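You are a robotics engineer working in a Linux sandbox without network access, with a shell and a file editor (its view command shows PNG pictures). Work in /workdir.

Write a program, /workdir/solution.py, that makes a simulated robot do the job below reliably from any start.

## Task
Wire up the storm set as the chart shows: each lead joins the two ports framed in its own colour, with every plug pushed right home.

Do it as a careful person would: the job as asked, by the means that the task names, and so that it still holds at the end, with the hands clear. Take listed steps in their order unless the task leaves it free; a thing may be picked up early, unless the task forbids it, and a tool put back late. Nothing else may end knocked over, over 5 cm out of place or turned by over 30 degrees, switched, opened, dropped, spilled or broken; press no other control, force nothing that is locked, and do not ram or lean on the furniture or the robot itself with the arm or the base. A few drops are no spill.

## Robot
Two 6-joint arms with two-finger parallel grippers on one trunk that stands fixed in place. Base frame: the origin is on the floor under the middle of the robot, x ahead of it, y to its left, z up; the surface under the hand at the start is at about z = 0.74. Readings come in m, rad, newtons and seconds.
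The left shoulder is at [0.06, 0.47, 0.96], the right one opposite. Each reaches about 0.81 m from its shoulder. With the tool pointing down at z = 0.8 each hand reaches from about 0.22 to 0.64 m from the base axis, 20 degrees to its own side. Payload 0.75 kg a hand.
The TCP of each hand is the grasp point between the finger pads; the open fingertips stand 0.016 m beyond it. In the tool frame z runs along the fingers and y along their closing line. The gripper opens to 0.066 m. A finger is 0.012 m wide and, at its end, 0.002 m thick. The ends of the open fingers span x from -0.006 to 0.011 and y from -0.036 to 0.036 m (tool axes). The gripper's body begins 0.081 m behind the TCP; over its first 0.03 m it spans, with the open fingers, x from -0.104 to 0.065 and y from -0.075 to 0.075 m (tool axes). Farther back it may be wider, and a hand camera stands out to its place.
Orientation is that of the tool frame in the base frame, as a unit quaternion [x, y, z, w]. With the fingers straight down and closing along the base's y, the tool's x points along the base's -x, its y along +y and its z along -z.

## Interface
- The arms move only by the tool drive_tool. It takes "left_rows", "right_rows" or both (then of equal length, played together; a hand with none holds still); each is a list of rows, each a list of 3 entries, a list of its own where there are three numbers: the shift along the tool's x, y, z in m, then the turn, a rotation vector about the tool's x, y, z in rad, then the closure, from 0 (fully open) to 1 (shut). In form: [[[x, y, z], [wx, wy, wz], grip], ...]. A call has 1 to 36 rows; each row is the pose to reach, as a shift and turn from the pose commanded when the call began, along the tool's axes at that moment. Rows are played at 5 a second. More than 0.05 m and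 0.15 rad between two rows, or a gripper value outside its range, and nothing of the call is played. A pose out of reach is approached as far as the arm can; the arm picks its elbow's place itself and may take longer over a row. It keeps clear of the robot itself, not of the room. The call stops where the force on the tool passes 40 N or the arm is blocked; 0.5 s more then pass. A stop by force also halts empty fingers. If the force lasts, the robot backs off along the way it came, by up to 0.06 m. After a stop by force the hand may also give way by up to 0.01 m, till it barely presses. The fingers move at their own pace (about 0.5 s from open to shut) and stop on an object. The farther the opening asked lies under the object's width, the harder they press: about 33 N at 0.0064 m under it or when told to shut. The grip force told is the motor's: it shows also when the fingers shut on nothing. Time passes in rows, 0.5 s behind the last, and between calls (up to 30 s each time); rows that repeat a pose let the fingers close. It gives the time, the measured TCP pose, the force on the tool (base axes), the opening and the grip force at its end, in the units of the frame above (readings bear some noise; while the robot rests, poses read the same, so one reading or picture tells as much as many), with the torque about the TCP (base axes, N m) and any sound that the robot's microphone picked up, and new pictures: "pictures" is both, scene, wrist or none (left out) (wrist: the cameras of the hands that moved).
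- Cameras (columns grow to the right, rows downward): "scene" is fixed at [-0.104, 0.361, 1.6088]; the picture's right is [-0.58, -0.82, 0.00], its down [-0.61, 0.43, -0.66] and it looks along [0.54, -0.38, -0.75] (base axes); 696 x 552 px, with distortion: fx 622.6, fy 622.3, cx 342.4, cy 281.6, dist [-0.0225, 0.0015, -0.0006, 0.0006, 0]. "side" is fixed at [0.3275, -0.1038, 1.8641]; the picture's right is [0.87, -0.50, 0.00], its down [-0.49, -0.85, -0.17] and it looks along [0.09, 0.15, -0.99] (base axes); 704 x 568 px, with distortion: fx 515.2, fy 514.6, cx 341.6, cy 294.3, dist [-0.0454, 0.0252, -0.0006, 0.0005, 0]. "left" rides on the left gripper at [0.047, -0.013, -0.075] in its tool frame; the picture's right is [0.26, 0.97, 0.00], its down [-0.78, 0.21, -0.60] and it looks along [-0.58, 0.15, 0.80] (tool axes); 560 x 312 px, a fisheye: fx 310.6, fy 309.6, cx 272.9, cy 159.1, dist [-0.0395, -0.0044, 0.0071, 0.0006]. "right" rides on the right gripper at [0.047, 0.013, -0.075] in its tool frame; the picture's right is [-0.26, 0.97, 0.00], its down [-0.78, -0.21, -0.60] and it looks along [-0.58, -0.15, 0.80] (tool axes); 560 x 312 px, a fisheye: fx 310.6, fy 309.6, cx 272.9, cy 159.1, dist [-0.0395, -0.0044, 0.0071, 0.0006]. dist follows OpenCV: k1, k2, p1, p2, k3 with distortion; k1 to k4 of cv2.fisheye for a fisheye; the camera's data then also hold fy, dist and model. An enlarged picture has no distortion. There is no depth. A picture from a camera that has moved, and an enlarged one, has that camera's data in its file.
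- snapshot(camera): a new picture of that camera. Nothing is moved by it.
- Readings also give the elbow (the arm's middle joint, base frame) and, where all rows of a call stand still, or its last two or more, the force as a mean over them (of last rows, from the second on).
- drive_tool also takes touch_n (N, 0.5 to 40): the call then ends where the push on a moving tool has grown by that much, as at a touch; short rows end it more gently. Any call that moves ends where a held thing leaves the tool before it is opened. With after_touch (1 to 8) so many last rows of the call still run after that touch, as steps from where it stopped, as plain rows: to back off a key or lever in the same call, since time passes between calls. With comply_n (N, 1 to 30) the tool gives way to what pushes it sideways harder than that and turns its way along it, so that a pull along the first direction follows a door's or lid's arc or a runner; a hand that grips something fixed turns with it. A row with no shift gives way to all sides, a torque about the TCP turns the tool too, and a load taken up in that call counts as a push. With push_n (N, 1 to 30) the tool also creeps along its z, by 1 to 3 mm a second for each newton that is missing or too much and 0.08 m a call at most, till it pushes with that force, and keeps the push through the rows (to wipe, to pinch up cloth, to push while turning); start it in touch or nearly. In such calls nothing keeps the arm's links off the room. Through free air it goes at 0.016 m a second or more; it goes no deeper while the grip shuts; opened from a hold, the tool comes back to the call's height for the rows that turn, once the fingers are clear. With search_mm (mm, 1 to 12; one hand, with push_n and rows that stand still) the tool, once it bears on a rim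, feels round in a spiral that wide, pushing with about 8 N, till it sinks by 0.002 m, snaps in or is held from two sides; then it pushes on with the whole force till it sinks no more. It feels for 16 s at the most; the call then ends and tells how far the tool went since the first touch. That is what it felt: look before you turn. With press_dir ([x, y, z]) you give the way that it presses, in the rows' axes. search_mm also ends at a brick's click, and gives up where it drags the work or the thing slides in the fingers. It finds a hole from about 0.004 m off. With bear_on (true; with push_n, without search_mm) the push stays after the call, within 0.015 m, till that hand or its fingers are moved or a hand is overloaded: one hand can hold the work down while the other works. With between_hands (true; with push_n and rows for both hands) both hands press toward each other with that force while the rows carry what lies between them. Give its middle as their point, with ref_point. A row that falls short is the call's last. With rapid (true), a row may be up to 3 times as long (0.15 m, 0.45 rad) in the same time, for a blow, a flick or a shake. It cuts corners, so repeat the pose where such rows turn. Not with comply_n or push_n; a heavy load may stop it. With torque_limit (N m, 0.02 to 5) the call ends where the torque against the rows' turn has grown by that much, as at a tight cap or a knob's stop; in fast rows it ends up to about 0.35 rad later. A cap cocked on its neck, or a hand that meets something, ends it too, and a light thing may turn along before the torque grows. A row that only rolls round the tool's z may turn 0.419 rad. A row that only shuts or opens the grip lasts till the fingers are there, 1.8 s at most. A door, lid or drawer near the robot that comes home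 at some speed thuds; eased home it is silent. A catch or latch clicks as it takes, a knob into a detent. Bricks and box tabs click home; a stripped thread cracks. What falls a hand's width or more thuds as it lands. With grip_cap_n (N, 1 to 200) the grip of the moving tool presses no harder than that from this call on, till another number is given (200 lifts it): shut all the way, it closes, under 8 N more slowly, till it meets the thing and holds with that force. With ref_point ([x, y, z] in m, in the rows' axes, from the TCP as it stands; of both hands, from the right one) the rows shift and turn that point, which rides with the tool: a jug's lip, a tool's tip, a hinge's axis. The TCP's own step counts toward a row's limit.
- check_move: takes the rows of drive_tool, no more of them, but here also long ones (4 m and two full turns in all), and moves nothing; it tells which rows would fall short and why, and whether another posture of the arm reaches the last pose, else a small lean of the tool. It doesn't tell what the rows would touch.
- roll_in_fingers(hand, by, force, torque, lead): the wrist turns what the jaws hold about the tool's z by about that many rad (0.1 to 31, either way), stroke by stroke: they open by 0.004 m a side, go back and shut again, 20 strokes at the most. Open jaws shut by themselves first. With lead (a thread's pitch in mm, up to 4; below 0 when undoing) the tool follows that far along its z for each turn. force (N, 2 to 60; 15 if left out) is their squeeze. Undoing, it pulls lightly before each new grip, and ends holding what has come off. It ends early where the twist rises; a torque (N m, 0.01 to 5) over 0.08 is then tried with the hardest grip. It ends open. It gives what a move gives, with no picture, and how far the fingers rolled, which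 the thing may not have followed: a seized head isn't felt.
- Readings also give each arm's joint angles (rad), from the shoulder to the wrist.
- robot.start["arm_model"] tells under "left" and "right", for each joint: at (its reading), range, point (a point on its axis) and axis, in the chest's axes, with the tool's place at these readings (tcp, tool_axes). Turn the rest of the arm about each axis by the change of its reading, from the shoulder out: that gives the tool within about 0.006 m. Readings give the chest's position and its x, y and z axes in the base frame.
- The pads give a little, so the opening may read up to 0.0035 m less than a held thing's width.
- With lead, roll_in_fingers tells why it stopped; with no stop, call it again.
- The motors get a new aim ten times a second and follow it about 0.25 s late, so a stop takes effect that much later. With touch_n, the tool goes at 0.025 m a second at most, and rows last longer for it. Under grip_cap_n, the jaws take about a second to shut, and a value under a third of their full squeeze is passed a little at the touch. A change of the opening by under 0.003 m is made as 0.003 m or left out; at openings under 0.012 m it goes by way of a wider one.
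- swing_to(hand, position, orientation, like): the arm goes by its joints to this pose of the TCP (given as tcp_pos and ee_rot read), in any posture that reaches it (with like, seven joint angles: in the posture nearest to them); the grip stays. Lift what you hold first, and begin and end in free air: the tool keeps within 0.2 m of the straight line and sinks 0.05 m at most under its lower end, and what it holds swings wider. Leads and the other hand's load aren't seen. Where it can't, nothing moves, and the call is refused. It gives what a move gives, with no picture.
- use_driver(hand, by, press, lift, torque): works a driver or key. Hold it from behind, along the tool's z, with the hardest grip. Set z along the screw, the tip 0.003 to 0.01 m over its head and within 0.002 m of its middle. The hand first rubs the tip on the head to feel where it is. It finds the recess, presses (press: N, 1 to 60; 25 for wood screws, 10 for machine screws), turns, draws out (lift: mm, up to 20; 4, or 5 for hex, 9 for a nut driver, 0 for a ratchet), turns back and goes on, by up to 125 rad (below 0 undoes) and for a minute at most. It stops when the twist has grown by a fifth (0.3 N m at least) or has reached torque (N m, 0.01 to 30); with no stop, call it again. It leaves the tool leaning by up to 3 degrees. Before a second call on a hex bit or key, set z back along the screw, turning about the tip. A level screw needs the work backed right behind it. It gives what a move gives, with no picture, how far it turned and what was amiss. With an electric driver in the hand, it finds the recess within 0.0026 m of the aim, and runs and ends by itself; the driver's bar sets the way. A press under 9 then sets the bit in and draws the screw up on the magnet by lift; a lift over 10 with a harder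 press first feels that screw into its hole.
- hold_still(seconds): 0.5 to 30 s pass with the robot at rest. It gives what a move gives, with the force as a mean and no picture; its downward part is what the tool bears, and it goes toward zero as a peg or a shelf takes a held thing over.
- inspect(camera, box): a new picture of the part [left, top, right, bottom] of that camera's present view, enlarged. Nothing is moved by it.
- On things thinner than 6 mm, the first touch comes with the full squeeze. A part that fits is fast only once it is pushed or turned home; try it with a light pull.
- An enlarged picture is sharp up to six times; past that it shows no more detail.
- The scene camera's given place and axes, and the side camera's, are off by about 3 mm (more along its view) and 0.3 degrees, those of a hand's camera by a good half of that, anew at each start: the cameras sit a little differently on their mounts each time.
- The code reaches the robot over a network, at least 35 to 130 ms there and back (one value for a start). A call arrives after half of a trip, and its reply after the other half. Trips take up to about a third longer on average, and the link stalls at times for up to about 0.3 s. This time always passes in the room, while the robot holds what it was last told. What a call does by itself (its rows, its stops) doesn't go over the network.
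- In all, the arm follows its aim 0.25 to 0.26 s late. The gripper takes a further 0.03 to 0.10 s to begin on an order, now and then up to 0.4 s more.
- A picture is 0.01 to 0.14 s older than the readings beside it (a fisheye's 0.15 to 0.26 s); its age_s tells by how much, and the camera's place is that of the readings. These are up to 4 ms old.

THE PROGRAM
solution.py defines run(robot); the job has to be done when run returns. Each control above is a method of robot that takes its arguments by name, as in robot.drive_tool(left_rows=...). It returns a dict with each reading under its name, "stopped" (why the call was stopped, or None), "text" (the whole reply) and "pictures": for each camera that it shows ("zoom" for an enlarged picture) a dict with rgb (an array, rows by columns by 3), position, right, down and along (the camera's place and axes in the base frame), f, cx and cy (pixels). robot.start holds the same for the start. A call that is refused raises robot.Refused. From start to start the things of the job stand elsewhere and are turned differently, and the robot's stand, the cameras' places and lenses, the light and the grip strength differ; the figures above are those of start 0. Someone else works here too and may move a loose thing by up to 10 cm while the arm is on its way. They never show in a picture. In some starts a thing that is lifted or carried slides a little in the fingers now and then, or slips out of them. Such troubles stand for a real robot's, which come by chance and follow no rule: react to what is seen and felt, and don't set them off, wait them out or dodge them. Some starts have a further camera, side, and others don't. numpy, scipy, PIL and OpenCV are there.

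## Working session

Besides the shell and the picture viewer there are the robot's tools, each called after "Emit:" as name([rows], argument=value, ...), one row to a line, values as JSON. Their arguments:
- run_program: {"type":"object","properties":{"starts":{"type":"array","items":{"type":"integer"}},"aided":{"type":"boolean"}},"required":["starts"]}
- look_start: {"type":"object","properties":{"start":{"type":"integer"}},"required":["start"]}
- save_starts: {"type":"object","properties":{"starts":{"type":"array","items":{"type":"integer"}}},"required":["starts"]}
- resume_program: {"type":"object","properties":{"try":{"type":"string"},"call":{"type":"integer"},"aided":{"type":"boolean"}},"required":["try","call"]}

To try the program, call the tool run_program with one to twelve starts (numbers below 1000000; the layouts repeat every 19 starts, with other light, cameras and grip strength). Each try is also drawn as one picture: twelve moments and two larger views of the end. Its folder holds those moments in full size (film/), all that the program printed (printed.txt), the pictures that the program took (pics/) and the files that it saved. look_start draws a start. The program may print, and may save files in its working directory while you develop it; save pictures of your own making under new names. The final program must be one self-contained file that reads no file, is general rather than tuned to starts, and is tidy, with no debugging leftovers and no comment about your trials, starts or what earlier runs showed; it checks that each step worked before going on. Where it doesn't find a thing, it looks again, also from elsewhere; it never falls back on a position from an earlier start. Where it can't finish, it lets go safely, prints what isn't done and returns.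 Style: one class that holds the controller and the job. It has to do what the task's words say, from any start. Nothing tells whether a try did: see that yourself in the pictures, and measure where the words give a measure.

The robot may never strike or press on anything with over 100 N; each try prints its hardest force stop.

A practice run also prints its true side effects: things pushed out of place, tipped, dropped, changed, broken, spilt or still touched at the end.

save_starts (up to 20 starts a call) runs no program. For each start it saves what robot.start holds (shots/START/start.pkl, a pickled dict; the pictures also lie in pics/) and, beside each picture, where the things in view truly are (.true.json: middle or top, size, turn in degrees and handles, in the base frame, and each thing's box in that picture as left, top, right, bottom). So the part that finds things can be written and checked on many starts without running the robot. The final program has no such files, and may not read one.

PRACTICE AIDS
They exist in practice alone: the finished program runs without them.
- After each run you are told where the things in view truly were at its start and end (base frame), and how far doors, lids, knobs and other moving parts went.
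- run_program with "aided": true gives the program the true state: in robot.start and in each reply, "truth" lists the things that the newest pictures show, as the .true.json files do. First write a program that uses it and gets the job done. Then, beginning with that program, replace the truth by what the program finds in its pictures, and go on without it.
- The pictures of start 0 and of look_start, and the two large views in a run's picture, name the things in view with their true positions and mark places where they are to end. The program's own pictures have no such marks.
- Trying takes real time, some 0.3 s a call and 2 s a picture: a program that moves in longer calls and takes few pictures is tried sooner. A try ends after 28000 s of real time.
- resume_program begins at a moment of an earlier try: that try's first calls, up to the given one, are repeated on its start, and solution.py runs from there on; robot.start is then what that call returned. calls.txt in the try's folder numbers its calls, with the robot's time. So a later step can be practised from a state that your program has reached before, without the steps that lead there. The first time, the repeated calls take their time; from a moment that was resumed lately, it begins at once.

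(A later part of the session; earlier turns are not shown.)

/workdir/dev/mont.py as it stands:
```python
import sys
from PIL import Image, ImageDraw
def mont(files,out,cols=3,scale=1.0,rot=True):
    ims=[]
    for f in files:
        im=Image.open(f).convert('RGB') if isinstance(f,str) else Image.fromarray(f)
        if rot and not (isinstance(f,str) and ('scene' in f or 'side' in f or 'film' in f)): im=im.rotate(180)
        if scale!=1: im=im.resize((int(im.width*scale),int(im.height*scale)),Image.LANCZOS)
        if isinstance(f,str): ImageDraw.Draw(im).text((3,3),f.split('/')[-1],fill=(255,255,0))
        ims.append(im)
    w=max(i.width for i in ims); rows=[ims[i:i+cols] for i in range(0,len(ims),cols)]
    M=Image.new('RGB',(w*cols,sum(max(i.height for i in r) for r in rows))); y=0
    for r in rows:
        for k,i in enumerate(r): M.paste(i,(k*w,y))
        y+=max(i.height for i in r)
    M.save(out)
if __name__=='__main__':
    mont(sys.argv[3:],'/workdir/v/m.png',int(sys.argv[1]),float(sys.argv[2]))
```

```bash
cd /workdir && python3 dev/sum.py 013; cat dev/show.py; cat dev/off.py; cat dev/c1.py; awk '$1>=165 && $1<=300' runs/013_start4/notes.txt | cut -c1-170
```

```text
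0:  yr> yr+ yr+ rr+ rr+ wf/bfg> bf> bf> wfc> bf> bf+ wf> wf[289 NOSNAP]+ gf> gf+ wr+ br+ gr+ CHECK | real 1767 time 566
1:  yr> yr+ rr+ wf(117 [18.3] ASKEW)g> wf+ bf[164 NOSNAP]+ gf+ wrCc[204 DRAG] wr+ br+ gr+ yrC[287 DRAG] yr+ rr+ CHECK | real 1448 time 497
2:  wfg> wf+ rr> rr+ gfc> gf> gf[167 NOSNAP][176 NOSNAP][185 NOSNAP][194 NOSNAP][203 NOSNAP][212 NOSNAP]> gf[224 DRAG] gf> gf[269 NOSNAP][278 NOSNAP][287 NOSNAP][296 NOSNAP][310 STOP][310 stopped in row 2 (right hand): the arm was block][311 pop]> CHECK bf> bf+ wr[383 NOSNAP][392 NOSNAP][403 NOSNAP][415 NOSNAP]{433 wr 0.0 None} br+ rr+ yr+ yr+ gf[531 DRAG] gf[559 NOSNAP][568 NOSNAP][577 NOSNAP]{592 gf 0.0 None} gr[613 NOSNAP][625 NOSNAP][637 NOSNAP][649 NOSNAP]{665 gr 0.0 None} CHECK | real 2426 time 834
3:  yr+ wf> wf[107 NOSNAP]{111 wf 3.0}[111 AGAIN]+ bf> bf+ gf> gf+ wr+ br+ gr+ yr+ rr> rr+ rr+ CHECK | real 1513 time 509
4:  yrg> yr> yr+ Syr rr+ yr+ bf/wf> wf[186 the white plug is not between the fingers] wf[198 the white plug is not between the fingers] wf[203 DRAG][210 the white cord is not between the fingers] gf+ bf+ br+ wf[287 DRAG][294 the white cord is not between the fingers] rr+ wf[322 DRAG][329 the white cord is not between the fingers] wf[334 DRAG][341 the white cord is not between the fingers] wr/gr> gr+ wf[384 DRAG][391 the white cord is not between the fingers] wr+ Swf Swf[443 DRAG][444 STOP][444 stopped in row 17 (right hand): the arm was bloc] Swf[458 DRAG][463 the white cord is not between the fingers] Swf Swf Swf CHECK | real 1953 time 704
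5:  wf> wf+ yr+ bf> bf+ wr+ br+ rr+ Syr gf> gf+ gr+ yr/rrCc[305 DRAG] rr/yr> yr> rr+ yr[378 STOP][378 stopped in row 1 (left hand): the force on the t] yr[385 DRAG] yr+ CHECK | real 1799 time 584
6:  wf> wf[72 NOSNAP]+ yr> yr+ bfc> bfc> bf+ gf[196 NOSNAP][205 NOSNAP]{220 gf 0.0 None} br+ gr+ wr+ yr/rr> rr+ rr/yr> yr+ rr+ CHECK | real 1562 time 526
7:  gf+ wfg> wf+ yr> yr+ bf+ rr+ wr+ brc> br+ gr+ rr+ yr> yr+ CHECK | real 1444 time 484
10:  wf> wf[87 NOSNAP]+ bf+ gf[142 NOSNAP]+ rr/yrc> yr+ yr/rr> rr+ yr+ rr+ wr+ br+ gr+ CHECK | real 1441 time 486
11:  wf> wf+ bf[105 the blue plug is not between the fingers] bf[117 the blue plug is not between the fingers] rr> rr+ bf[162 DRAG][169 the blue cord is not between the fingers] gf+ wr+ gr+ bf[246 DRAG][253 the blue cord is not between the fingers] bf[258 DRAG][265 the blue cord is not between the fingers] rr/yr> yr> yr+ yr+ rr+ bf[369 DRAG][376 the blue cord is not between the fingers] bf[381 DRAG][388 the blue cord is not between the fingers] bf[393 DRAG][400 the blue cord is not between the fingers] br> br> brc> br+ Sbf Sbf[497 DRAG][503 pop] CHECK{513 wr GONE None} Sbfwr wr+ bfCc[562 DRAG] bf+ CHECK{608 bf 0.0 None} | real 2317 time 802
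13:  yr+ Syr bf/wf> wf> wf+ bf+ wr+ br+ gf+ gr+ yr/rr> rr+ Syr yr{324 yr 2.1} rr+ CHECK{364 yr 2.1} | real 1457 time 481
17:  yr+ Syr yr+ rr> rr+ bf/wfg> wf[167 the white plug is not between the fingers] wf[179 the white plug is not between the fingers] bf+ gf+ rr+ wfC[254 DRAG][261 the white cord is not between the fingers] wfC[266 DRAG][273 the white cord is not between the fingers] wr/brg> br+ wr/gr> gr+ wfCc[360 pop][363 the white plug is not between the fingers] CHECK{374 bf GONE None} Sbf wr{422 wr 6.3}[422 AGAIN][433 NOSNAP]{437 wr 5.3}[437 AGAIN][447 NOSNAP]+ Swfbf wfc[472 the white plug is not between the fingers][473 STOP] Sbf wfc[500 STOP][500 stopped in row 4 (left hand): the held thing lef] Sbf Swfbf Swfbf[546 DRAG] Swfbf bfC[574 DRAG] bfC> bfC[602 DRAG] bfCc[614 DRAG] bfC[626 DRAG] bfC> bfC[652 DRAG] bfC[664 DRAG] wf[686 a cord was caught with the white plug] Sbf bf> bf> bf> bf> wf[756 DRAG] wfc> wf[798 NOSNAP]+ CHECK{821 gf -0.4 None} | real 3259 time 1161
exec(open('/workdir/dev/off.py').read())
import sys
L=load(sys.argv[1]); calls=[int(a) for a in sys.argv[2].split(',')]
sc=float(sys.argv[3]) if len(sys.argv)>3 else 0.5
ims=[]
for v in L['views']:
    if v.call in calls:
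        im=v.rgb.copy(); 
        f=getattr(v,'fit',None)
        if f and len(sys.argv)>4:
            for pl,c in ((f['plug'],(255,0,255)),(f['result'],(0,255,255))):
                if pl is None: continue
                px=project(v,BODY_POINTS[pl.kind]@pl.R.T+pl.p); cv2.polylines(im,[cv2.convexHull(px.astype(np.int32))],True,c,1)
        cv2.putText(im,'%d %s %s'%(v.call,v.tag,v.hand),(5,25),0,0.8,(255,255,0),2); ims.append(im); print(v.call,v.tag,im.shape)
mont(ims,'/workdir/v/show.png',min(len(ims),4 if len(ims)>6 else 3),sc)
import sys,time,pickle; sys.path.insert(0,'/workdir/dev')
import glob
SRC=''.join(open(f).read() for f in sorted(glob.glob('/workdir/src/*.py')))
exec(SRC)
from mont import mont
np.set_printoptions(precision=4,suppress=True,linewidth=200)
def load(name):
    return pickle.load(open(f'/workdir/runs/{name}/log.pkl','rb'))
def job_of(L):
    j=StormSet.__new__(StormSet); vars(j).update(L['state']); return j
exec(open('/workdir/dev/off.py').read())
L=load(sys.argv[1]); j=job_of(L)
for i in [int(a) for a in sys.argv[2].split(',')]:
    e=L['log'][i-1]; n,k=e['call']
    print(i,n,{a:(len(b) if 'rows' in a else b) for a,b in k.items() if a!='like'},'t',e.get('time_s'))
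    for h in SIDES:
        if h+'_tcp_pos' in e:
            p=np.array(e[h+'_tcp_pos']); R=Rotation.from_quat(e[h+'_ee_rot']).as_matrix(); pts=hand_points(0.03)@R.T+p
            print('   ',h,p,'z',R[:,2].round(2),'q',np.round(e[h+'_joint angles'],2),'F',e[h+'_contact_force'],'stand %.3f'%np.maximum(pts[:,0]-STAND_FRONT,pts[:,2]-STAND_TOP).min())
    t=e['text']; print('   ',[l for l in t.split('\n') if not l.startswith(('left_','right_','time_s','chest','truth'))][:3])
165     close n1 [-1.0 1.0 1.0][0.1 -0.8 1.3] q0.96 z748.9
169     at grasp, tool miss [0.4 -0.2 -0.7] F [2.3, -5.2, -0.7]
170     width [17.3] F [0.6, -2.9, -1.7] want grip [4.3 -0.0 14.9]
171     lifted [17.3]  
172     grip True [4.2 0.9 16.2] tilt 28.6 yaw 1.0 roll -4.5 q0.95 w [17.3]
172   lay at d89 y112 yaw62 c0.77
179 HANDLE wf  t253 d28 y-95 yaw92 port49 try0 f0  
179   take right t0 r-30 b0 l0 c0.98
181     close n1 [1.0 3.1 3.6][-0.4 0.6 -1.0] q0.90 z749.0
185     at grasp, tool miss [-1.5 -1.2 -1.4] F [-3.5, -5.1, 3.1]
186     width [0.0] F [-4.8, -3.1, 8.4] want grip [4.8 0.0 14.0]
186 SETBACK the white plug is not between the fingers ['step', 'handle', 'handle', 'take', 'take', 'check_load']
191 HANDLE wf  t272 d18 y-93 yaw86 port49 try1 f1  
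191   take right t0 r-36 b0 l0 c2.06
193     close n1 [0.5 2.4 2.6][0.1 0.1 1.6] q0.89 z748.3
197     at grasp, tool miss [-0.6 -0.6 -1.7] F [-5.2, -6.9, 5.4]
198     width [0.0] F [-3.4, -3.5, 7.4] want grip [4.8 0.0 14.7]
198 SETBACK the white plug is not between the fingers ['step', 'handle', 'handle', 'take', 'take', 'check_load']
203 HANDLE wf  t290 d8 y-92 yaw83 port49 try2 f2  
203   DRAG right t0 r36 at [-20.6 -44.2 11.2] by [-84.6 -30.8 0.0] c2.68
208     at grasp, tool miss [-1.4 -0.8 -2.8] F [-11.6, -8.0, 14.2]
209     width [0.0] F [-3.6, -3.2, 4.6] want grip [2.8 0.0 16.2]
210 SETBACK the white cord is not between the fingers ['wrapped', 'step', 'handle', 'handle', 'drag', 'drag']
215 HANDLE gf  t310 d161 y-10 yaw87 port-50 try0 f0  
215   take right t42 r8 b0 l0 c0.26
217     close n1 [2.0 2.1 5.4][0.6 -1.0 2.0] q0.86 z747.2
219     at grasp, tool miss [-0.4 -1.6 -0.5] F [-1.5, -3.8, 4.2]
220     width [17.0] F [-2.5, -3.4, 1.9] want grip [3.9 -0.0 14.6]
221     lifted [17.0]  
223       steer -18.0 r0  tip [-16.9 -1.6 -1.3] F [-2.7, -5.0, 2.4] 
224     grip True [3.1 0.1 12.6] tilt 41.9 yaw 0.9 roll -2.4 q0.72 w [17.0]
224     port moved [0.4 0.2 -1.0] [0.1 0.0 0.2] tip [-18.1 -1.3 1.7]
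225       steer -8.0 r0  tip [-7.9 -2.0 -0.4] F [-2.2, -5.9, 1.3] 
226     grip True [2.9 -0.4 12.6] tilt 42.0 yaw 0.4 roll -2.1 q0.86 w [17.0]
226     port moved [0.0 -0.2 -0.0] [-0.0 -0.0 0.1] tip [-7.7 -2.5 -0.2]
227       steer -5.0 r0  tip [-5.0 0.9 0.5] F [-3.0, -2.6, 1.5] 
228       steer -2.0 r0  tip [-2.0 -0.4 0.2] F [-2.4, -4.7, 2.2] 
229       steer 1.0 r0  tip [0.1 0.6 -0.4] F [-6.4, -4.7, 4.9] 
230       steer 4.0 r0 ff0.0 tip [0.9 0.9 -0.4] F [-10.4, -7.3, 5.3] 
231       steer 4.0 r0 ff2.5 tip [3.9 -0.2 -0.4] F [-4.6, 7.0, 1.8] 
232       steer 6.9 r0 ff5.0 tip [7.2 -0.4 -0.2] F [-14.1, 0.5, 1.3] 
233       steer 10.2 r0 ff7.5 tip [9.7 -0.3 -0.6] F [-23.1, 1.2, 2.5] snap
237   short gf [-0.4] n1 [0.4 -0.3 -0.2][0.3 -0.8 0.1] q0.78 z781.5
239 HANDLE bf  t344 d87 y113 yaw66 port-1 try1 f0  
239   take left t42 r-8 b0 l0 c0.09
241     close n1 [-0.8 1.0 1.2][0.1 -0.8 0.9] q0.91 z748.9
243     at grasp, tool miss [-0.3 -0.2 0.7] F [-0.9, -3.2, 3.6]
244     width [16.7] F [-1.8, 2.0, 3.3] want grip [3.9 -0.0 14.6]
245     lifted [16.7]  
247       steer -18.0 r0  tip [-18.3 -1.5 0.2] F [-2.5, 5.8, 1.7] 
248     grip True [3.8 0.6 12.3] tilt 41.8 yaw 1.6 roll -0.5 q0.80 w [16.7]
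248     port moved [0.0 0.4 0.2] [-0.0 -0.2 0.1] tip [-19.8 -0.6 1.9]
249       steer -8.0 r0  tip [-8.7 2.2 -3.2] F [2.4, -5.1, -0.8] 
250     grip True [3.6 0.6 12.6] tilt 41.5 yaw 1.7 roll -0.4 q0.84 w [16.7]
250     port moved [0.4 -0.0 0.0] [-0.1 0.1 -0.0] tip [-8.7 2.2 -3.3]
251       steer -5.0 r0  tip [-5.8 1.3 1.0] F [-2.8, 4.1, 1.4] 
252       steer -2.0 r0  tip [-1.9 -1.2 1.6] F [-4.4, 5.4, 3.2] 
253       steer 1.0 r0  tip [1.0 -1.0 1.2] F [-4.2, 6.7, 1.3] 
254       steer 4.0 r0 ff0.0 tip [1.1 -1.0 0.1] F [-10.5, 12.4, 4.6] 
255       steer 4.1 r0 ff2.5 tip [1.6 -0.6 -0.0] F [-16.8, 8.9, 5.3] 
256       steer 4.6 r0 ff5.0 tip [6.1 1.0 -0.3] F [-15.4, 1.4, 4.2] 
257       steer 9.1 r0 ff7.5 tip [10.3 1.4 -0.4] F [-22.3, 1.5, 3.9] snap
261   short bf [-0.6] n1 [0.6 0.4 0.2][-0.8 0.3 0.1] q0.88 z782.6
263 HANDLE br  t375 d134 y-281 yaw-76 port-260 try0 f0  
263   take right t42 r0 b0 l0 c0.20
265     close n1 [-0.9 -0.6 2.5][0.2 -1.1 -0.4] q0.96 z748.4
267     at grasp, tool miss [-0.8 0.8 2.0] F [0.3, 0.7, 1.5]
268     width [12.9] F [-0.2, 0.2, 4.6] want grip [3.2 -0.0 13.8]
269     lifted [12.9]  
271       steer -18.0 r0  tip [-16.8 -0.3 -0.6] F [-3.0, -1.7, 2.0] 
272     grip True [3.9 -0.1 11.7] tilt 41.4 yaw 0.2 roll -0.7 q0.77 w [12.9]
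272     port moved [0.3 -0.3 -0.5] [0.1 0.4 0.4] tip [-19.1 0.1 1.1]
273       steer -8.0 r0  tip [-7.6 -1.2 -0.0] F [-3.4, -2.9, 1.7] 
274     grip True [3.8 -0.2 10.9] tilt 41.9 yaw 0.1 roll -0.6 q0.89 w [12.9]
274     port moved [0.0 0.0 0.3] [0.0 0.1 -0.0] tip [-8.1 -1.4 0.1]
275       steer -5.0 r0  tip [-4.2 0.2 0.8] F [-1.8, -2.3, 2.6] 
276       steer -2.0 r0  tip [-2.7 0.1 0.0] F [-3.1, -1.8, 1.8] 
277       steer 1.0 r0  tip [0.0 -0.9 -0.9] F [-3.5, -2.2, 1.9] 
278       steer 4.0 r0 ff0.0 tip [2.6 -0.0 -0.3] F [-8.6, -4.0, 4.6] 
279       steer 5.6 r0 ff2.5 tip [3.8 -0.0 -0.4] F [-12.4, -1.8, 6.7] 
280       steer 6.8 r0 ff5.0 tip [5.8 -0.0 -0.2] F [-14.9, 2.1, 3.3] 
281       steer 8.8 r0 ff7.5 tip [10.3 0.0 -0.2] F [-14.5, 5.3, -0.8] snap
285   short br [-0.4] n1 [0.4 -0.1 -0.3][0.0 -0.5 0.6] q0.89 z781.5
287 HANDLE wf  t406 d9 y-92 yaw83 port49 try3 f3  
287   DRAG right t-15 r-36 at [-21.1 -42.5 10.9] by [-68.9 -57.9 0.0] c2.84
292     at grasp, tool miss [-1.4 0.2 -4.4] F [-9.9, -4.9, 11.8]
293     width [0.0] F [-3.4, -3.5, 2.4] want grip [4.4 0.0 17.7]
294 SETBACK the white cord is not between the fingers ['wrapped', 'step', 'handle', 'handle', 'drag', 'drag']
299 HANDLE rr  t426 d167 y39 yaw-71 port109 try0 f0  
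299   take left t42 r-15 b0 l0 c0.66
```

View /workdir/start0/pics/000_scene.png

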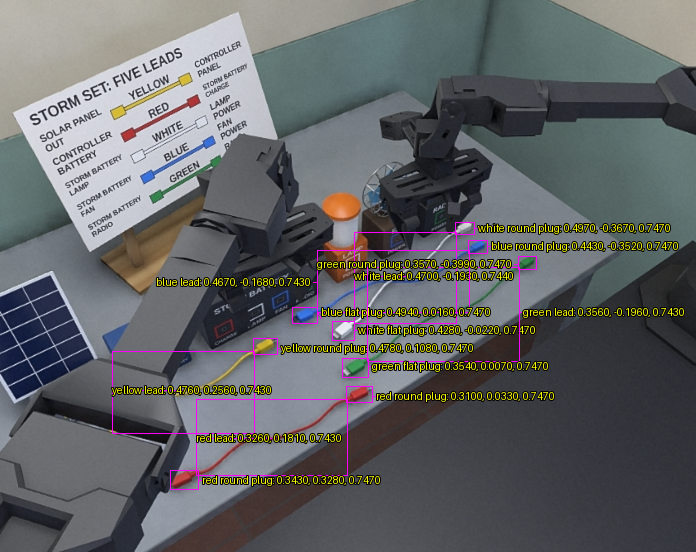

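```bash
cd /workdir && python3 dev/show.py 013_start4 179,181,191,193,203,287 0.6 1; awk '$1>=92 && $1<=120' runs/013_start11/notes.txt | cut -c1-170;  awk '$1>=158 && $1<=182' runs/013_start17/notes.txt | cut -c1-170; grep -h -A4 "take .* r-\?[23][0-9] " runs/01[23]_start*/notes.txt | grep -E "take|grasp|width" | paste - - - | cut -c1-220 | head -60
```

```text
179 step (560, 560, 3)
181 look_closely (560, 560, 3)
191 step (560, 560, 3)
193 look_closely (560, 560, 3)
203 step (560, 560, 3)
287 step (560, 560, 3)
 92       steer 6.8 r0 ff5.0 tip [9.7 1.1 -0.3] F [-15.0, -0.4, 2.3] snap
 96   short wf [-0.9] n1 [0.9 0.3 -0.3][-0.7 -0.9 -0.0] q0.87 z781.7
 98 HANDLE bf  t115 d21 y-100 yaw95 port-1 try0 f0  
 98   take right t-15 r-36 b0 l0 c1.40
100     close n1 [0.8 -0.7 -1.0][-2.7 -0.2 -2.3] q0.95 z747.6
104     at grasp, tool miss [-1.5 -0.4 -2.8] F [-3.6, 1.3, 8.1]
105     width [0.0] F [-2.0, 3.2, 9.3] want grip [4.8 -0.0 16.3]
105 SETBACK the blue plug is not between the fingers ['step', 'handle', 'handle', 'take', 'take', 'check_load']
110 HANDLE bf  t133 d14 y-98 yaw86 port-1 try1 f1  
110   take right t0 r-36 b0 l0 c3.51
112     close n1 [0.6 0.7 0.6][-1.5 0.3 0.3] q0.96 z748.0
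116     at grasp, tool miss [-1.2 -1.1 -0.7] F [-0.9, 0.3, 4.6]
117     width [0.0] F [-3.5, -0.5, 10.4] want grip [4.8 0.0 14.7]
117 SETBACK the blue plug is not between the fingers ['step', 'handle', 'handle', 'take', 'take', 'check_load']
159 HANDLE wf  t210 d26 y94 yaw92 port98 try0 f0  
159   take left t0 r-36 b1 l0 c1.28
161     close n1 [0.2 1.4 1.8][-0.3 -0.4 0.9] q0.80 z749.7
165     at grasp, tool miss [-1.4 0.1 -1.3] F [-2.0, -2.0, 8.0]
166     width [9.2] F [-5.5, 1.4, 15.1] want grip [2.8 -0.0 14.7]
167 SETBACK the white plug is not between the fingers ['step', 'handle', 'handle', 'lift', 'lift', 'check_load']
172 HANDLE wf  t235 d19 y93 yaw91 port98 try1 f1  
172   take left t0 r-36 b1 l0 c1.98
174     close n1 [0.8 1.1 1.1][-0.1 -0.4 0.2] q0.77 z749.5
178     at grasp, tool miss [-1.4 0.9 -1.5] F [-5.4, 6.2, 5.0]
179     width [0.0] F [-4.6, 2.2, 9.5] want grip [2.8 -0.0 14.7]
179 SETBACK the white plug is not between the fingers ['step', 'handle', 'handle', 'take', 'take', 'check_load']
 67   take left t0 r-30 b1 l0 c1.12	 69     fit take [-0.5 0.5 1.1][-0.6 -0.7 1.2] q0.81 z749.1	 71     at grasp, tool miss [-2.5 2.3 -2.8] F [-6.4, 7.0, 5.1]
 72     width [19.0] F [-6.6, 6.4, 6.7] want grip [2.8 0.0 13.1]	 81   take left t0 r24 b0 l0 c0.53	 83     fit take [0.9 -1.2 3.1][-0.2 0.2 2.4] q0.96 z748.6
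 85     at grasp, tool miss [-2.0 1.7 -2.4] F [-6.4, 6.6, 5.5]	 86     width [14.8] F [-6.7, 4.5, 8.6] want grip [4.8 -0.0 11.8]	 69   take right t0 r-24 b0 l0 c0.71
 71     fit take [0.1 0.7 1.7][0.3 0.2 -0.2] q0.97 z749.3	 73     at grasp, tool miss [0.1 0.1 -2.1] F [-4.9, -6.0, 5.8]	 74     width [18.3] F [-4.0, -5.6, 3.9] want grip [4.8 0.0 12.7]
 83   take left t-15 r-24 b1 l0 c1.03	 85     fit take [-0.7 2.7 3.9][2.1 -0.1 0.3] q0.97 z747.9	 87     at grasp, tool miss [-1.1 1.1 -3.6] F [-19.8, 1.9, 23.1]
 88     width [16.0] F [-7.6, 2.6, 10.9] want grip [3.6 -0.0 12.9]	 97   take right t30 r36 b0 l0 c3.33	100     fit take [-1.0 0.4 0.1][-0.1 0.1 -0.5] q0.93 z749.2
102     width [25.7] F [-2.5, 1.8, 5.7] want grip None	102 SETBACK stopped in row 4 (right hand): the force on the tool passed its limit at 40 N (the readings are from after the stop); the commanded pose is now the measu
112     fit take [-1.3 0.2 0.6][-0.1 0.1 -0.4] q0.92 z749.3	114     width [25.7] F [-3.5, 0.3, 6.8] want grip None	114 SETBACK stopped in row 4 (right hand): the force on the tool passed its limit at 40 N (the readings a
146   take right t30 r36 b0 l0 c3.49	149     fit take [-1.0 0.2 0.3][-0.1 0.2 -0.3] q0.96 z749.3	151     at grasp, tool miss [-0.5 0.6 -4.8] F [-26.0, -0.3, 26.0]
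152     width [15.6] F [-6.7, 0.3, 12.0] want grip [4.0 -0.0 14.4]	 40   take left t-15 r-24 b1 l0 c0.80	 42     fit take [1.2 -0.2 2.6][2.4 -1.7 1.6] q0.97 z751.6
 44     at grasp, tool miss [0.4 0.7 -3.0] F [-6.1, 1.5, 6.9]	 45     width [15.2] F [-4.5, 1.4, 9.4] want grip [3.6 -0.0 12.9]	 54   take right t15 r-24 b0 l0 c0.62
 56     fit take [0.3 1.3 1.1][-0.1 0.4 1.5] q0.88 z751.7	 58     at grasp, tool miss [-1.2 -0.7 -1.1] F [-6.1, -6.9, 4.2]	 59     width [18.9] F [-4.9, -4.9, 6.4] want grip [4.2 0.0 13.8]
 53   take left t-15 r-24 b1 l0 c0.90	 59     at grasp, tool miss [-0.3 1.9 -0.7] F [-4.2, 1.1, 7.0]	 60     width [15.8] F [-5.9, 1.0, 13.5] want grip [3.4 0.0 13.6]
177   take right t15 r-30 b0 l0 c1.02	183     at grasp, tool miss [-1.0 -1.1 0.2] F [-4.8, -6.3, 2.9]	184     width [19.2] F [-2.7, -4.3, 6.6] want grip [4.6 -0.0 15.1]
 41   take left t-15 r-24 b1 l0 c0.90	 47     at grasp, tool miss [0.0 0.8 -1.0] F [-5.7, 3.5, 6.8]	 48     width [16.0] F [-5.1, 2.3, 7.6] want grip [3.4 -0.0 13.6]
109   take right t0 r-24 b0 l0 c0.53	115     at grasp, tool miss [-1.0 0.3 -0.2] F [0.0, -0.2, 1.7]	116     width [19.9] F [-1.9, -2.3, 4.5] want grip [4.8 -0.0 13.3]
 69   take right t42 r-22 b0 l0 c1.35	 75     at grasp, tool miss [-0.6 -0.8 -0.2] F [-3.4, -2.2, 3.7]	 76     width [19.0] F [-3.6, -5.7, 9.3] want grip [4.9 0.0 15.8]
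159   take left t-15 r-30 b1 l0 c1.42	165     at grasp, tool miss [-0.5 2.1 -1.0] F [-9.5, 0.0, 14.1]	166     width [13.0] F [-2.5, -0.5, 6.7] want grip [3.3 0.0 14.0]
 59   take left t-15 r-30 b1 l0 c1.06	 65     at grasp, tool miss [-0.9 1.0 -1.5] F [-1.1, -1.7, 6.4]	 66     width [17.2] F [-1.2, 0.9, 6.5] want grip [3.0 0.0 15.1]
 98   take right t-15 r-36 b0 l0 c1.40	104     at grasp, tool miss [-1.5 -0.4 -2.8] F [-3.6, 1.3, 8.1]	105     width [0.0] F [-2.0, 3.2, 9.3] want grip [4.8 -0.0 16.3]
105 SETBACK the blue plug is not between the fingers ['step', 'handle', 'handle', 'take', 'take', 'check_load']	110   take right t0 r-36 b0 l0 c3.51	116     at grasp, tool miss [-1.2 -1.1 -0.7] F [-0.9, 0.3, 4.6]
117     width [0.0] F [-3.5, -0.5, 10.4] want grip [4.8 0.0 14.7]	117 SETBACK the blue plug is not between the fingers ['step', 'handle', 'handle', 'take', 'take', 'check_load']	122   take left t0 r24 b0 l0 c0.63
128     at grasp, tool miss [-0.7 0.1 -0.4] F [-3.7, 3.3, 4.2]	129     width [15.6] F [-5.1, 5.0, 10.0] want grip [4.8 0.0 12.4]	574   take right t42 r22 b0 l0 c0.91
580     at grasp, tool miss [-0.2 -0.6 -0.4] F [-4.6, -6.3, 8.0]	581     width [18.2] F [-3.4, -5.4, 8.9] want grip [4.9 -0.0 15.8]	 95   take right t0 r-30 b0 l0 c1.18
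101     at grasp, tool miss [0.1 0.1 -0.4] F [-1.3, 0.1, 3.9]	102     width [20.0] F [-1.0, 0.2, 9.1] want grip [4.8 0.0 14.0]	159   take left t0 r-36 b1 l0 c1.28
165     at grasp, tool miss [-1.4 0.1 -1.3] F [-2.0, -2.0, 8.0]	166     width [9.2] F [-5.5, 1.4, 15.1] want grip [2.8 -0.0 14.7]	172   take left t0 r-36 b1 l0 c1.98
178     at grasp, tool miss [-1.4 0.9 -1.5] F [-5.4, 6.2, 5.0]	179     width [0.0] F [-4.6, 2.2, 9.5] want grip [2.8 -0.0 14.7]	179 SETBACK the white plug is not between the fingers ['step', 'handle', 'handle', 'take', '
356   take left t30 r-24 b0 l0 c3.24	362     at grasp, tool miss [-1.3 -2.2 -1.8] F [4.9, -10.3, 0.5]	363     width [0.0] F [3.1, -4.5, -1.7] want grip [4.6 -0.0 15.4]
398   take right t42 r22 b0 l0 c2.02	404     at grasp, tool miss [-0.1 0.4 -0.3] F [7.8, 8.1, 4.2]	405     width [12.8] F [2.7, 1.9, 4.2] want grip [4.4 -0.0 15.2]
465   take left t-15 r-36 b1 l0 c1.71	471     at grasp, tool miss [-4.0 7.7 -10.8] F [-8.0, 0.3, 14.9]	472     width [5.6] F [-11.6, 4.0, 21.2] want grip [2.8 -0.0 15.7]
472 SETBACK the white plug is not between the fingers ['step', 'handle', 'handle', 'take', 'take', 'check_load']	492   take left t-15 r-36 b1 l0 c3.09	498     at grasp, tool miss [-3.1 8.4 -10.1] F [-5.8, 0.4, 16.7]
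499     width [15.6] F [-3.3, -0.4, 18.8] want grip [2.8 0.0 15.7]	 57   take left t42 r-22 b0 l0 c1.02	 63     at grasp, tool miss [-1.0 -2.3 -2.1] F [0.5, -2.6, 0.3]
 64     width [16.8] F [-0.1, -1.5, 2.2] want grip [4.9 0.0 15.8]	 69   take right t15 r-24 b0 l0 c0.71	 75     at grasp, tool miss [1.3 0.3 -0.3] F [5.6, 8.8, -1.9]
 76     width [17.7] F [1.3, 2.6, -0.1] want grip [4.4 -0.0 14.5]	 85   take left t42 r-22 b0 l0 c1.60	 91     at grasp, tool miss [1.4 0.3 -5.8] F [-1.0, -8.1, 8.5]
 92     width [18.4] F [-1.4, -8.8, 7.3] want grip [4.9 0.0 15.8]	 41   take left t30 r-36 b0 l0 c1.39	 48     at grasp, tool miss [1.5 -0.3 -2.2] F [-17.2, -2.1, 17.0]
 49     width [16.3] F [-5.6, 0.4, 10.4] want grip [4.6 -0.0 15.3]	 59   take left t-15 r36 b0 l0 c2.90	 65     at grasp, tool miss [-1.6 2.1 -1.1] F [-7.0, 1.3, 10.0]
 66     width [15.6] F [-7.7, 1.2, 11.6] want grip [5.1 -0.0 14.9]	137   take left t42 r-22 b0 l0 c0.90	143     at grasp, tool miss [0.7 0.4 -1.4] F [7.6, 1.8, 9.7]
144     width [12.9] F [6.0, 1.3, 8.0] want grip [4.4 -0.0 15.2]	179   take right t0 r-30 b0 l0 c0.98	185     at grasp, tool miss [-1.5 -1.2 -1.4] F [-3.5, -5.1, 3.1]
186     width [0.0] F [-4.8, -3.1, 8.4] want grip [4.8 0.0 14.0]	186 SETBACK the white plug is not between the fingers ['step', 'handle', 'handle', 'take', 'take', 'check_load']	191   take right t0 r-36 b0 l0 c2.06
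197     at grasp, tool miss [-0.6 -0.6 -1.7] F [-5.2, -6.9, 5.4]	198     width [0.0] F [-3.4, -3.5, 7.4] want grip [4.8 0.0 14.7]	198 SETBACK the white plug is not between the fingers ['step', 'handle', 'handle', 'take',
279   take right t42 r-22 b0 l0 c1.75	285     at grasp, tool miss [-0.2 0.4 -0.9] F [2.4, 3.5, 9.1]	286     width [13.0] F [3.2, 2.6, 5.3] want grip [4.4 0.0 15.2]
348   take left t42 r22 b0 l0 c0.68	354     at grasp, tool miss [0.5 1.1 -0.5] F [5.2, -5.3, 6.7]	355     width [14.4] F [1.0, -0.1, 8.7] want grip [4.4 -0.0 15.2]
 66   take left t0 r-24 b1 l0 c0.63	 72     at grasp, tool miss [1.3 -1.4 -0.2] F [-1.0, 0.8, 3.0]	 73     width [19.6] F [-2.1, 3.3, 6.9] want grip [2.8 0.0 13.3]
302   take left t-15 r-24 b0 l0 c0.61	308     at grasp, tool miss [-0.1 0.4 -0.3] F [-3.5, -0.3, 6.1]	309     width [12.8] F [-2.8, 1.5, 9.1] want grip [5.3 -0.0 14.1]
```

View /workdir/v/show.png

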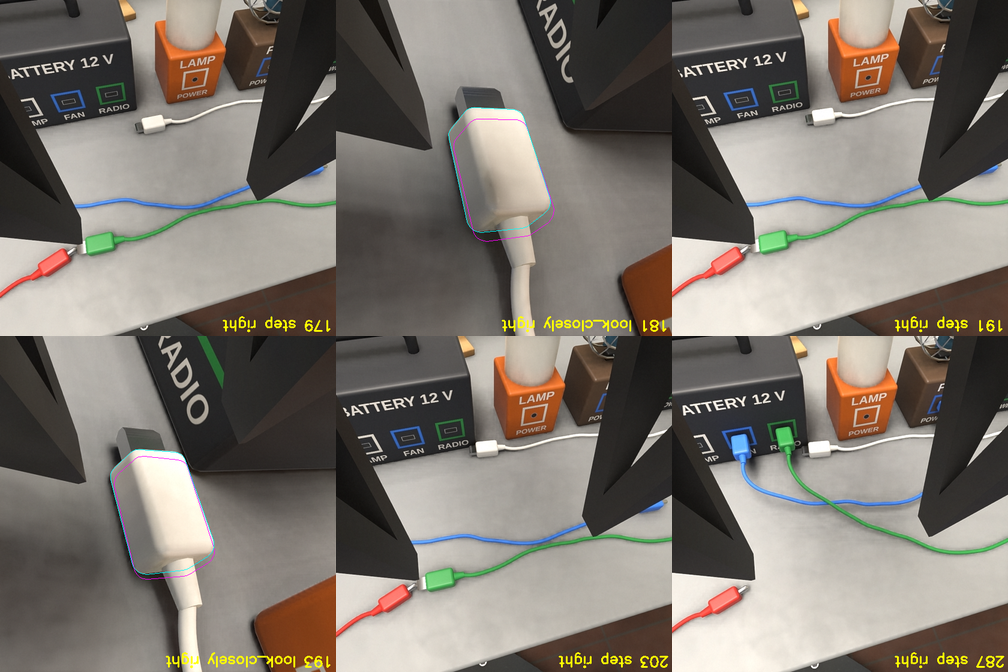

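```bash
cd /workdir && head -4 runs/013_start2/notes.txt; awk '$1>=150 && $1<=196' runs/013_start2/notes.txt | cut -c1-150; echo; awk '$1>=368 && $1<=434' runs/013_start2/notes.txt | cut -c1-150; grep -h -A2 DRAG runs/013_start*/notes.txt | grep width | cut -c1-30 | tr '\n' ' '
```

```text
 39 row [0.5199 0.     0.78  ] yaw -0.32 yr360 yr248 rr194 rr101 wf40 bf-9 gf-63 wr-168 br-270 gr-382
 39     left [0.1 0.0 -0.2 1.1 0.2 0.3] [-1.3 1.0 -1.0]
 39     right [0.5 0.1 0.5 -1.5 0.6 -1.6] [-0.3 -0.6 2.2]
 39 plugs 10
151 HANDLE gf  t212 d145 y-40 yaw27 port-63 try2 f1  
151   take right t42 r-15 b0 l0 c0.21
153     close n1 [1.4 5.0 6.6][0.3 -0.1 -0.4] q0.86 z746.4
155     at grasp, tool miss [-0.5 -0.4 -0.5] F [-2.8, -5.4, 2.1]
156     width [17.8] F [-3.7, -5.3, 6.2] want grip [4.4 0.0 15.2]
157     lifted [16.8]  
159       steer -18.0 r0  tip [-17.6 -0.4 1.6] F [-3.8, -4.6, 2.2] 
160     grip True [6.8 0.3 15.5] tilt 40.8 yaw 0.8 roll -1.2 q0.96 w [16.8]
160     port moved [0.2 -0.1 -1.4] [-0.1 -0.0 -0.1] tip [-19.4 0.2 1.6]
161       steer -8.0 r0  tip [-8.2 -1.2 -0.3] F [-5.1, -6.7, 1.9] 
162     grip True [6.5 0.5 15.9] tilt 40.5 yaw 0.6 roll -1.3 q0.95 w [16.8]
162     port moved [0.5 0.6 -0.3] [0.2 0.0 -0.0] tip [-8.2 -1.7 0.0]
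163       steer -5.0 r0  tip [-4.5 -0.0 0.6] F [-5.2, -6.7, 1.1] 
164       steer -2.0 r0  tip [-0.9 0.4 1.2] F [-4.1, -3.7, 2.0] 
165       steer 1.0 r0  tip [0.5 0.6 -0.5] F [-6.1, -5.4, 1.5] 
166       steer 4.0 r0 ff0.0 tip [0.5 1.4 -1.0] F [-9.1, -5.9, 1.5] 
167       steer 4.0 r0 ff2.5 tip [0.6 1.5 -1.1] F [-16.7, -7.1, 1.7] 
167   NOSNAP
168       steer -18.0 r0  tip [-21.7 1.9 -2.1] F [5.2, 6.9, -3.9] 
169     grip True [6.9 0.6 15.7] tilt 40.7 yaw 0.8 roll -1.1 q0.96 w [16.8]
169     port moved [0.1 0.2 0.0] [-0.1 0.0 -0.0] tip [-22.2 1.9 -2.3]
170       steer -8.0 r0  tip [-7.5 -0.5 1.7] F [-4.7, -6.4, 1.3] 
171     grip True [6.4 0.4 15.8] tilt 40.4 yaw 0.8 roll -1.3 q0.96 w [16.8]
171     port moved [-0.4 -0.0 0.2] [0.1 -0.2 -0.1] tip [-6.6 -0.6 1.8]
172       steer -5.0 r0  tip [-5.1 0.2 1.7] F [-4.1, -6.2, 1.7] 
173       steer -2.0 r0  tip [-0.9 0.6 0.5] F [-5.0, -7.0, 1.6] 
174       steer 1.0 r0  tip [0.8 1.1 0.1] F [-4.3, -4.7, 1.5] 
175       steer 4.0 r0 ff0.0 tip [0.9 2.1 -1.4] F [-11.6, -7.6, 4.0] 
176       steer 4.0 r0 ff2.5 tip [1.1 1.9 -1.5] F [-5.7, 7.7, -1.9] 
176   NOSNAP
177       steer -18.0 r0  tip [-19.4 -1.0 -1.3] F [4.8, 7.5, -3.0] 
178     grip True [6.7 0.7 15.9] tilt 40.6 yaw 0.7 roll -0.9 q0.96 w [16.8]
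178     port moved [-0.3 -0.5 0.0] [0.0 -0.0 -0.1] tip [-19.3 -0.3 -1.7]
179       steer -8.0 r0  tip [-8.2 1.1 0.3] F [-4.8, -4.5, 2.2] 
180     grip True [6.7 0.6 15.6] tilt 40.8 yaw 0.6 roll -1.0 q0.96 w [16.8]
180     port moved [0.6 -0.1 -0.3] [-0.1 0.0 -0.1] tip [-9.1 1.2 0.8]
181       steer -5.0 r0  tip [-4.0 0.2 2.1] F [-3.4, -3.3, 1.3] 
182       steer -2.0 r0  tip [-1.6 0.7 0.0] F [-3.6, -5.3, 2.1] 
183       steer 1.0 r0  tip [0.4 -0.3 1.1] F [-5.1, -2.8, -0.4] 
184       steer 4.0 r0 ff0.0 tip [0.3 0.3 0.2] F [-8.1, -4.0, 2.3] 
185       steer 4.0 r0 ff2.5 tip [0.6 0.1 -0.4] F [-19.3, -6.2, 5.1] 
185   NOSNAP
186       steer -18.0 r0  tip [-18.7 -1.2 -2.0] F [5.7, 6.3, -2.9] 
187     grip True [6.5 0.8 15.9] tilt 40.7 yaw 0.5 roll -0.8 q0.96 w [16.8]
187     port moved [-0.6 0.7 0.2] [-0.1 0.0 -0.0] tip [-17.8 -1.8 -2.3]
188       steer -8.0 r0  tip [-8.2 -1.8 0.5] F [-3.8, -5.4, 0.9] 
189     grip True [6.8 0.6 15.7] tilt 40.5 yaw 0.8 roll -0.7 q0.95 w [16.8]
189     port moved [0.2 0.0 -0.1] [0.1 -0.0 -0.0] tip [-8.7 -1.9 0.6]
190       steer -5.0 r0  tip [-4.2 -0.9 -0.2] F [-5.3, -5.8, 1.2] 
191       steer -2.0 r0  tip [-2.2 0.3 0.2] F [-5.2, -5.9, 1.4] 
192       steer 1.0 r0  tip [0.8 0.8 -1.2] F [-8.2, -7.0, 2.7] 
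193       steer 4.0 r0 ff0.0 tip [0.7 1.5 -1.4] F [-9.2, -7.1, 3.2] 
194       steer 4.0 r0 ff2.5 tip [0.9 1.5 -1.5] F [-15.0, -3.1, 3.7] 
194   NOSNAP
195       steer -18.0 r0  tip [-19.4 3.3 0.0] F [5.1, 6.6, -3.9] 
196     grip True [6.6 0.6 15.6] tilt 40.9 yaw 0.8 roll -0.7 q0.92 w [16.8]
196     port moved [0.7 -0.7 -0.1] [0.2 0.1 0.0] tip [-20.1 4.1 0.2]

369     at grasp, tool miss [0.1 0.4 0.6] F [1.6, 2.5, 1.2]
370     width [12.9] F [-0.9, 0.3, 4.4] want grip [3.2 0.0 13.8]
371     lifted [12.9]  
373       steer -18.0 r0  tip [-17.2 -0.5 0.6] F [-4.8, -3.0, 2.6] 
374     grip True [3.7 0.9 12.5] tilt 41.8 yaw 1.1 roll 1.0 q0.93 w [12.9]
374     port moved [-0.3 -0.3 -0.8] [0.1 0.0 -0.0] tip [-18.2 1.1 2.1]
375       steer -8.0 r0  tip [-7.7 -0.8 -2.0] F [-4.3, -2.9, 1.1] 
376     grip True [3.6 0.6 13.0] tilt 41.2 yaw 1.3 roll 0.9 q0.94 w [12.9]
376     port moved [0.4 -3.1 -0.5] [-0.1 0.0 -0.0] tip [-7.7 2.0 -1.6]
377       steer -5.0 r0  tip [-6.2 -0.0 -2.4] F [-1.0, 0.1, -3.0] 
378       steer -2.0 r0  tip [-3.2 -1.5 -1.4] F [-3.4, -2.0, 0.1] 
379       steer 1.0 r0  tip [-0.2 -2.9 -1.6] F [-5.2, -3.7, 2.4] 
380       steer 4.0 r0 ff0.0 tip [1.7 0.1 -0.8] F [-11.0, -4.9, 3.3] 
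381       steer 4.7 r0 ff2.5 tip [2.0 0.4 -1.1] F [-18.2, -6.2, 3.2] 
382       steer 5.0 r0 ff5.0 tip [2.2 0.4 -1.2] F [-26.3, -3.8, 3.3] 
383       steer 5.2 r0 ff7.5 tip [2.6 0.3 -1.1] F [-31.7, 0.7, 5.2] 
383   NOSNAP
384       steer -18.0 r0  tip [-17.3 1.9 0.5] F [5.1, 5.0, -3.6] 
385     grip True [3.8 0.7 13.0] tilt 41.1 yaw 0.8 roll 0.9 q0.96 w [12.9]
385     port moved [0.3 -0.5 0.0] [-0.0 0.0 -0.0] tip [-17.7 2.4 0.4]
386       steer -8.0 r0  tip [-8.6 -0.7 1.6] F [-4.6, -3.7, 2.1] 
387     grip True [3.8 0.6 12.3] tilt 41.7 yaw 0.7 roll 0.9 q0.91 w [12.9]
387     port moved [0.5 1.1 -0.1] [0.1 0.0 -0.0] tip [-9.7 -1.9 2.0]
388       steer -5.0 r0  tip [-6.0 0.3 1.2] F [-2.8, -3.6, 3.4] 
389       steer -2.0 r0  tip [-2.1 -0.0 -0.3] F [-3.7, -4.4, 2.1] 
390       steer 1.0 r0  tip [0.1 0.0 -1.6] F [-4.8, -3.5, 2.0] 
391       steer 4.0 r0 ff0.0 tip [0.3 0.8 -2.2] F [-9.4, -4.6, 3.9] 
392       steer 4.0 r0 ff2.5 tip [0.5 0.1 -1.9] F [-12.6, -0.5, -1.4] 
392   NOSNAP
393       steer -18.0 r0  tip [-19.8 1.8 0.4] F [4.3, 4.3, -3.7] 
394     grip True [3.8 0.6 13.0] tilt 41.5 yaw 0.8 roll 0.9 q0.97 w [12.9]
394     port moved [-0.1 -0.9 0.2] [-0.0 0.0 0.0] tip [-19.3 2.7 -0.3]
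395       steer -8.0 r0  tip [-9.1 0.7 0.4] F [-3.9, -4.4, 2.2] 
396     grip True [3.7 0.5 13.1] tilt 41.5 yaw 0.8 roll 1.0 q0.94 w [12.9]
396     port moved [-0.3 0.2 -0.3] [0.0 0.1 -0.0] tip [-8.6 0.4 0.6]
397       steer -5.0 r0  tip [-5.0 0.6 1.1] F [-5.0, -4.0, 1.6] 
398       steer -2.0 r0  tip [-1.8 -0.3 0.4] F [-3.2, -3.5, 1.7] 
399       steer 1.0 r0  tip [1.0 -0.2 0.8] F [-4.5, -4.0, 2.0] 
400       steer 4.0 r0 ff0.0 tip [1.1 0.9 -0.8] F [-9.3, -5.3, 2.7] 
401       steer 4.1 r0 ff2.5 tip [1.7 1.2 -0.7] F [-18.4, -2.6, -0.2] 
402       steer 4.7 r0 ff5.0 tip [1.8 1.1 -0.9] F [-25.7, 0.0, 3.2] 
403       steer 4.8 r0 ff7.5 tip [1.8 0.9 -1.1] F [-30.8, 1.2, 2.7] 
403   NOSNAP
404       steer -18.0 r0  tip [-16.0 -0.3 0.2] F [4.1, 4.8, -4.2] 
405     grip True [3.5 0.6 13.1] tilt 41.1 yaw 1.0 roll 0.9 q0.97 w [12.9]
405     port moved [0.4 0.3 0.4] [0.1 -0.0 0.0] tip [-16.2 -0.4 0.1]
406       steer -8.0 r0  tip [-7.2 -0.5 -0.6] F [-4.6, -3.4, 2.4] 
407     grip True [3.4 0.2 13.4] tilt 41.0 yaw 1.0 roll 0.9 q0.97 w [12.9]
407     port moved [-0.5 3.5 -0.3] [0.4 0.0 -0.0] tip [-6.4 -4.3 -0.4]
408       steer -5.0 r0  tip [-5.2 -1.0 -0.9] F [-4.8, -3.8, 2.3] 
409       steer -2.0 r0  tip [-1.5 -1.8 -0.6] F [-4.2, -4.8, 1.5] 
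410       steer 1.0 r0  tip [1.2 -0.1 -0.6] F [-3.8, -4.1, 1.4] 
411       steer 4.2 r0 ff0.0 tip [1.8 1.1 -2.2] F [-8.4, -3.9, 4.1] 
412       steer 4.8 r0 ff2.5 tip [2.0 1.0 -2.6] F [-22.1, -5.5, 6.5] 
413       steer 5.0 r0 ff5.0 tip [2.1 0.9 -2.4] F [-26.4, -4.6, 1.3] 
414       steer 5.1 r0 ff7.5 tip [2.2 0.8 -2.6] F [-25.8, 2.3, 3.7] 
415       steer 5.2 r0 ff10.0 tip [2.3 0.9 -2.6] F [-34.2, 1.2, 2.1] 
415   NOSNAP
416       steer -18.0 r0  tip [-17.6 3.9 -1.3] F [4.0, 3.9, -3.8] 
417     grip True [3.5 0.6 12.6] tilt 41.5 yaw 1.1 roll 1.1 q0.82 w [12.9]
417     port moved [-0.9 1.1 0.4] [0.1 0.1 -0.0] tip [-17.3 3.2 -1.4]
418       steer -8.0 r0  tip [-8.2 -1.3 -0.7] F [-4.5, -3.8, 2.0] 
419     grip True [4.0 1.0 12.2] tilt 41.8 yaw 0.9 roll 1.0 q0.97 w [12.9]
419     port moved [-0.0 -1.0 -0.2] [-0.0 -0.0 0.0] tip [-8.8 0.1 -0.6]
420       steer -5.0 r0  tip [-5.5 0.8 0.1] F [-4.5, -4.5, 2.0] 
421       steer -2.0 r0  tip [-2.8 0.4 -0.3] F [-3.9, -3.4, 1.1] 
422       steer 1.0 r0  tip [0.2 0.4 0.4] F [-3.9, -3.6, 1.4] 
423       steer 4.0 r0 ff0.0 tip [1.5 2.7 -0.9] F [-9.4, -4.4, 3.2] 
424       steer 4.5 r0 ff2.5 tip [2.4 4.9 -0.3] F [-8.6, 3.0, -0.7] 
425       steer 5.4 r0 ff5.0 tip [3.2 4.8 -0.1] F [-15.3, 4.6, -3.1] 
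426       steer 6.2 r0 ff7.5 tip [5.5 4.2 0.4] F [-17.9, 6.7, -4.1] 
427       steer 8.5 r0 ff10.0 tip [7.4 4.4 0.3] F [-25.9, 3.9, 0.8] 
428       steer 10.4 r0 ff12.5 tip [9.0 4.5 0.2] F [-24.3, 7.8, 0.6] 
429       steer 12.0 r0 ff15.0 tip [11.4 4.7 0.2] F [-31.2, 5.4, 1.3] snap
433   short wr [0.0] n1 None
208     width [2.3] F [-4.1, - 291     width [2.7] F [3.4, 0. 168     width [0.0] F [-3.2, - 252     width [0.0] F [-2.8, - 264     width [0.0] F [-0.7, 0 375     width [0.0] F [-3.3, - 387     width [0.0] F [-2.5, - 399     width [0.0] F [-0.5, 0 501     width [2.9] F [-2.9, - 566     width [2.0] F [-3.6, - 260     width [0.0] F [-3.7, - 272     width [0.0] F [-3.6, - 554     width [2.8] F [-4.7, - 580     width [2.8] F [-3.9, 3 606     width [3.2] F [0.6, 1. 618     width [2.4] F [-2.3, - 630     width [2.4] F [-2.7, - 656     width [2.4] F [-3.2, - 668     width [2.4] F [-1.4, - 760     width [3.2] F [0.7, -1 228     width [1.0] F [0.9, 0. 535     width [2.1] F [-3.1, - 209     width [0.0] F [-3.6, - 293     width [0.0] F [-3.4, - 328     width [0.0] F [-4.9, - 340     width [0.0] F [-2.9, - 390     width [0.0] F [-3.4, - 462     width [0.0] F [-3.6, 2 309     width [2.5] F [-2.0, 2 389     width [2.9] F [0.4, -0 
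```

```bash
cd /workdir && python3 dev/show.py 013_start2 160,162,169,171,376,378,385,387,433,592,665,606 0.45 1
```

```text
160 sight (560, 560, 3)
162 sight (560, 560, 3)
169 sight (560, 560, 3)
171 sight (560, 560, 3)
376 sight (560, 560, 3)
385 sight (560, 560, 3)
387 sight (560, 560, 3)
433 check_port (560, 560, 3)
592 check_port (560, 560, 3)
665 check_port (560, 560, 3)
```

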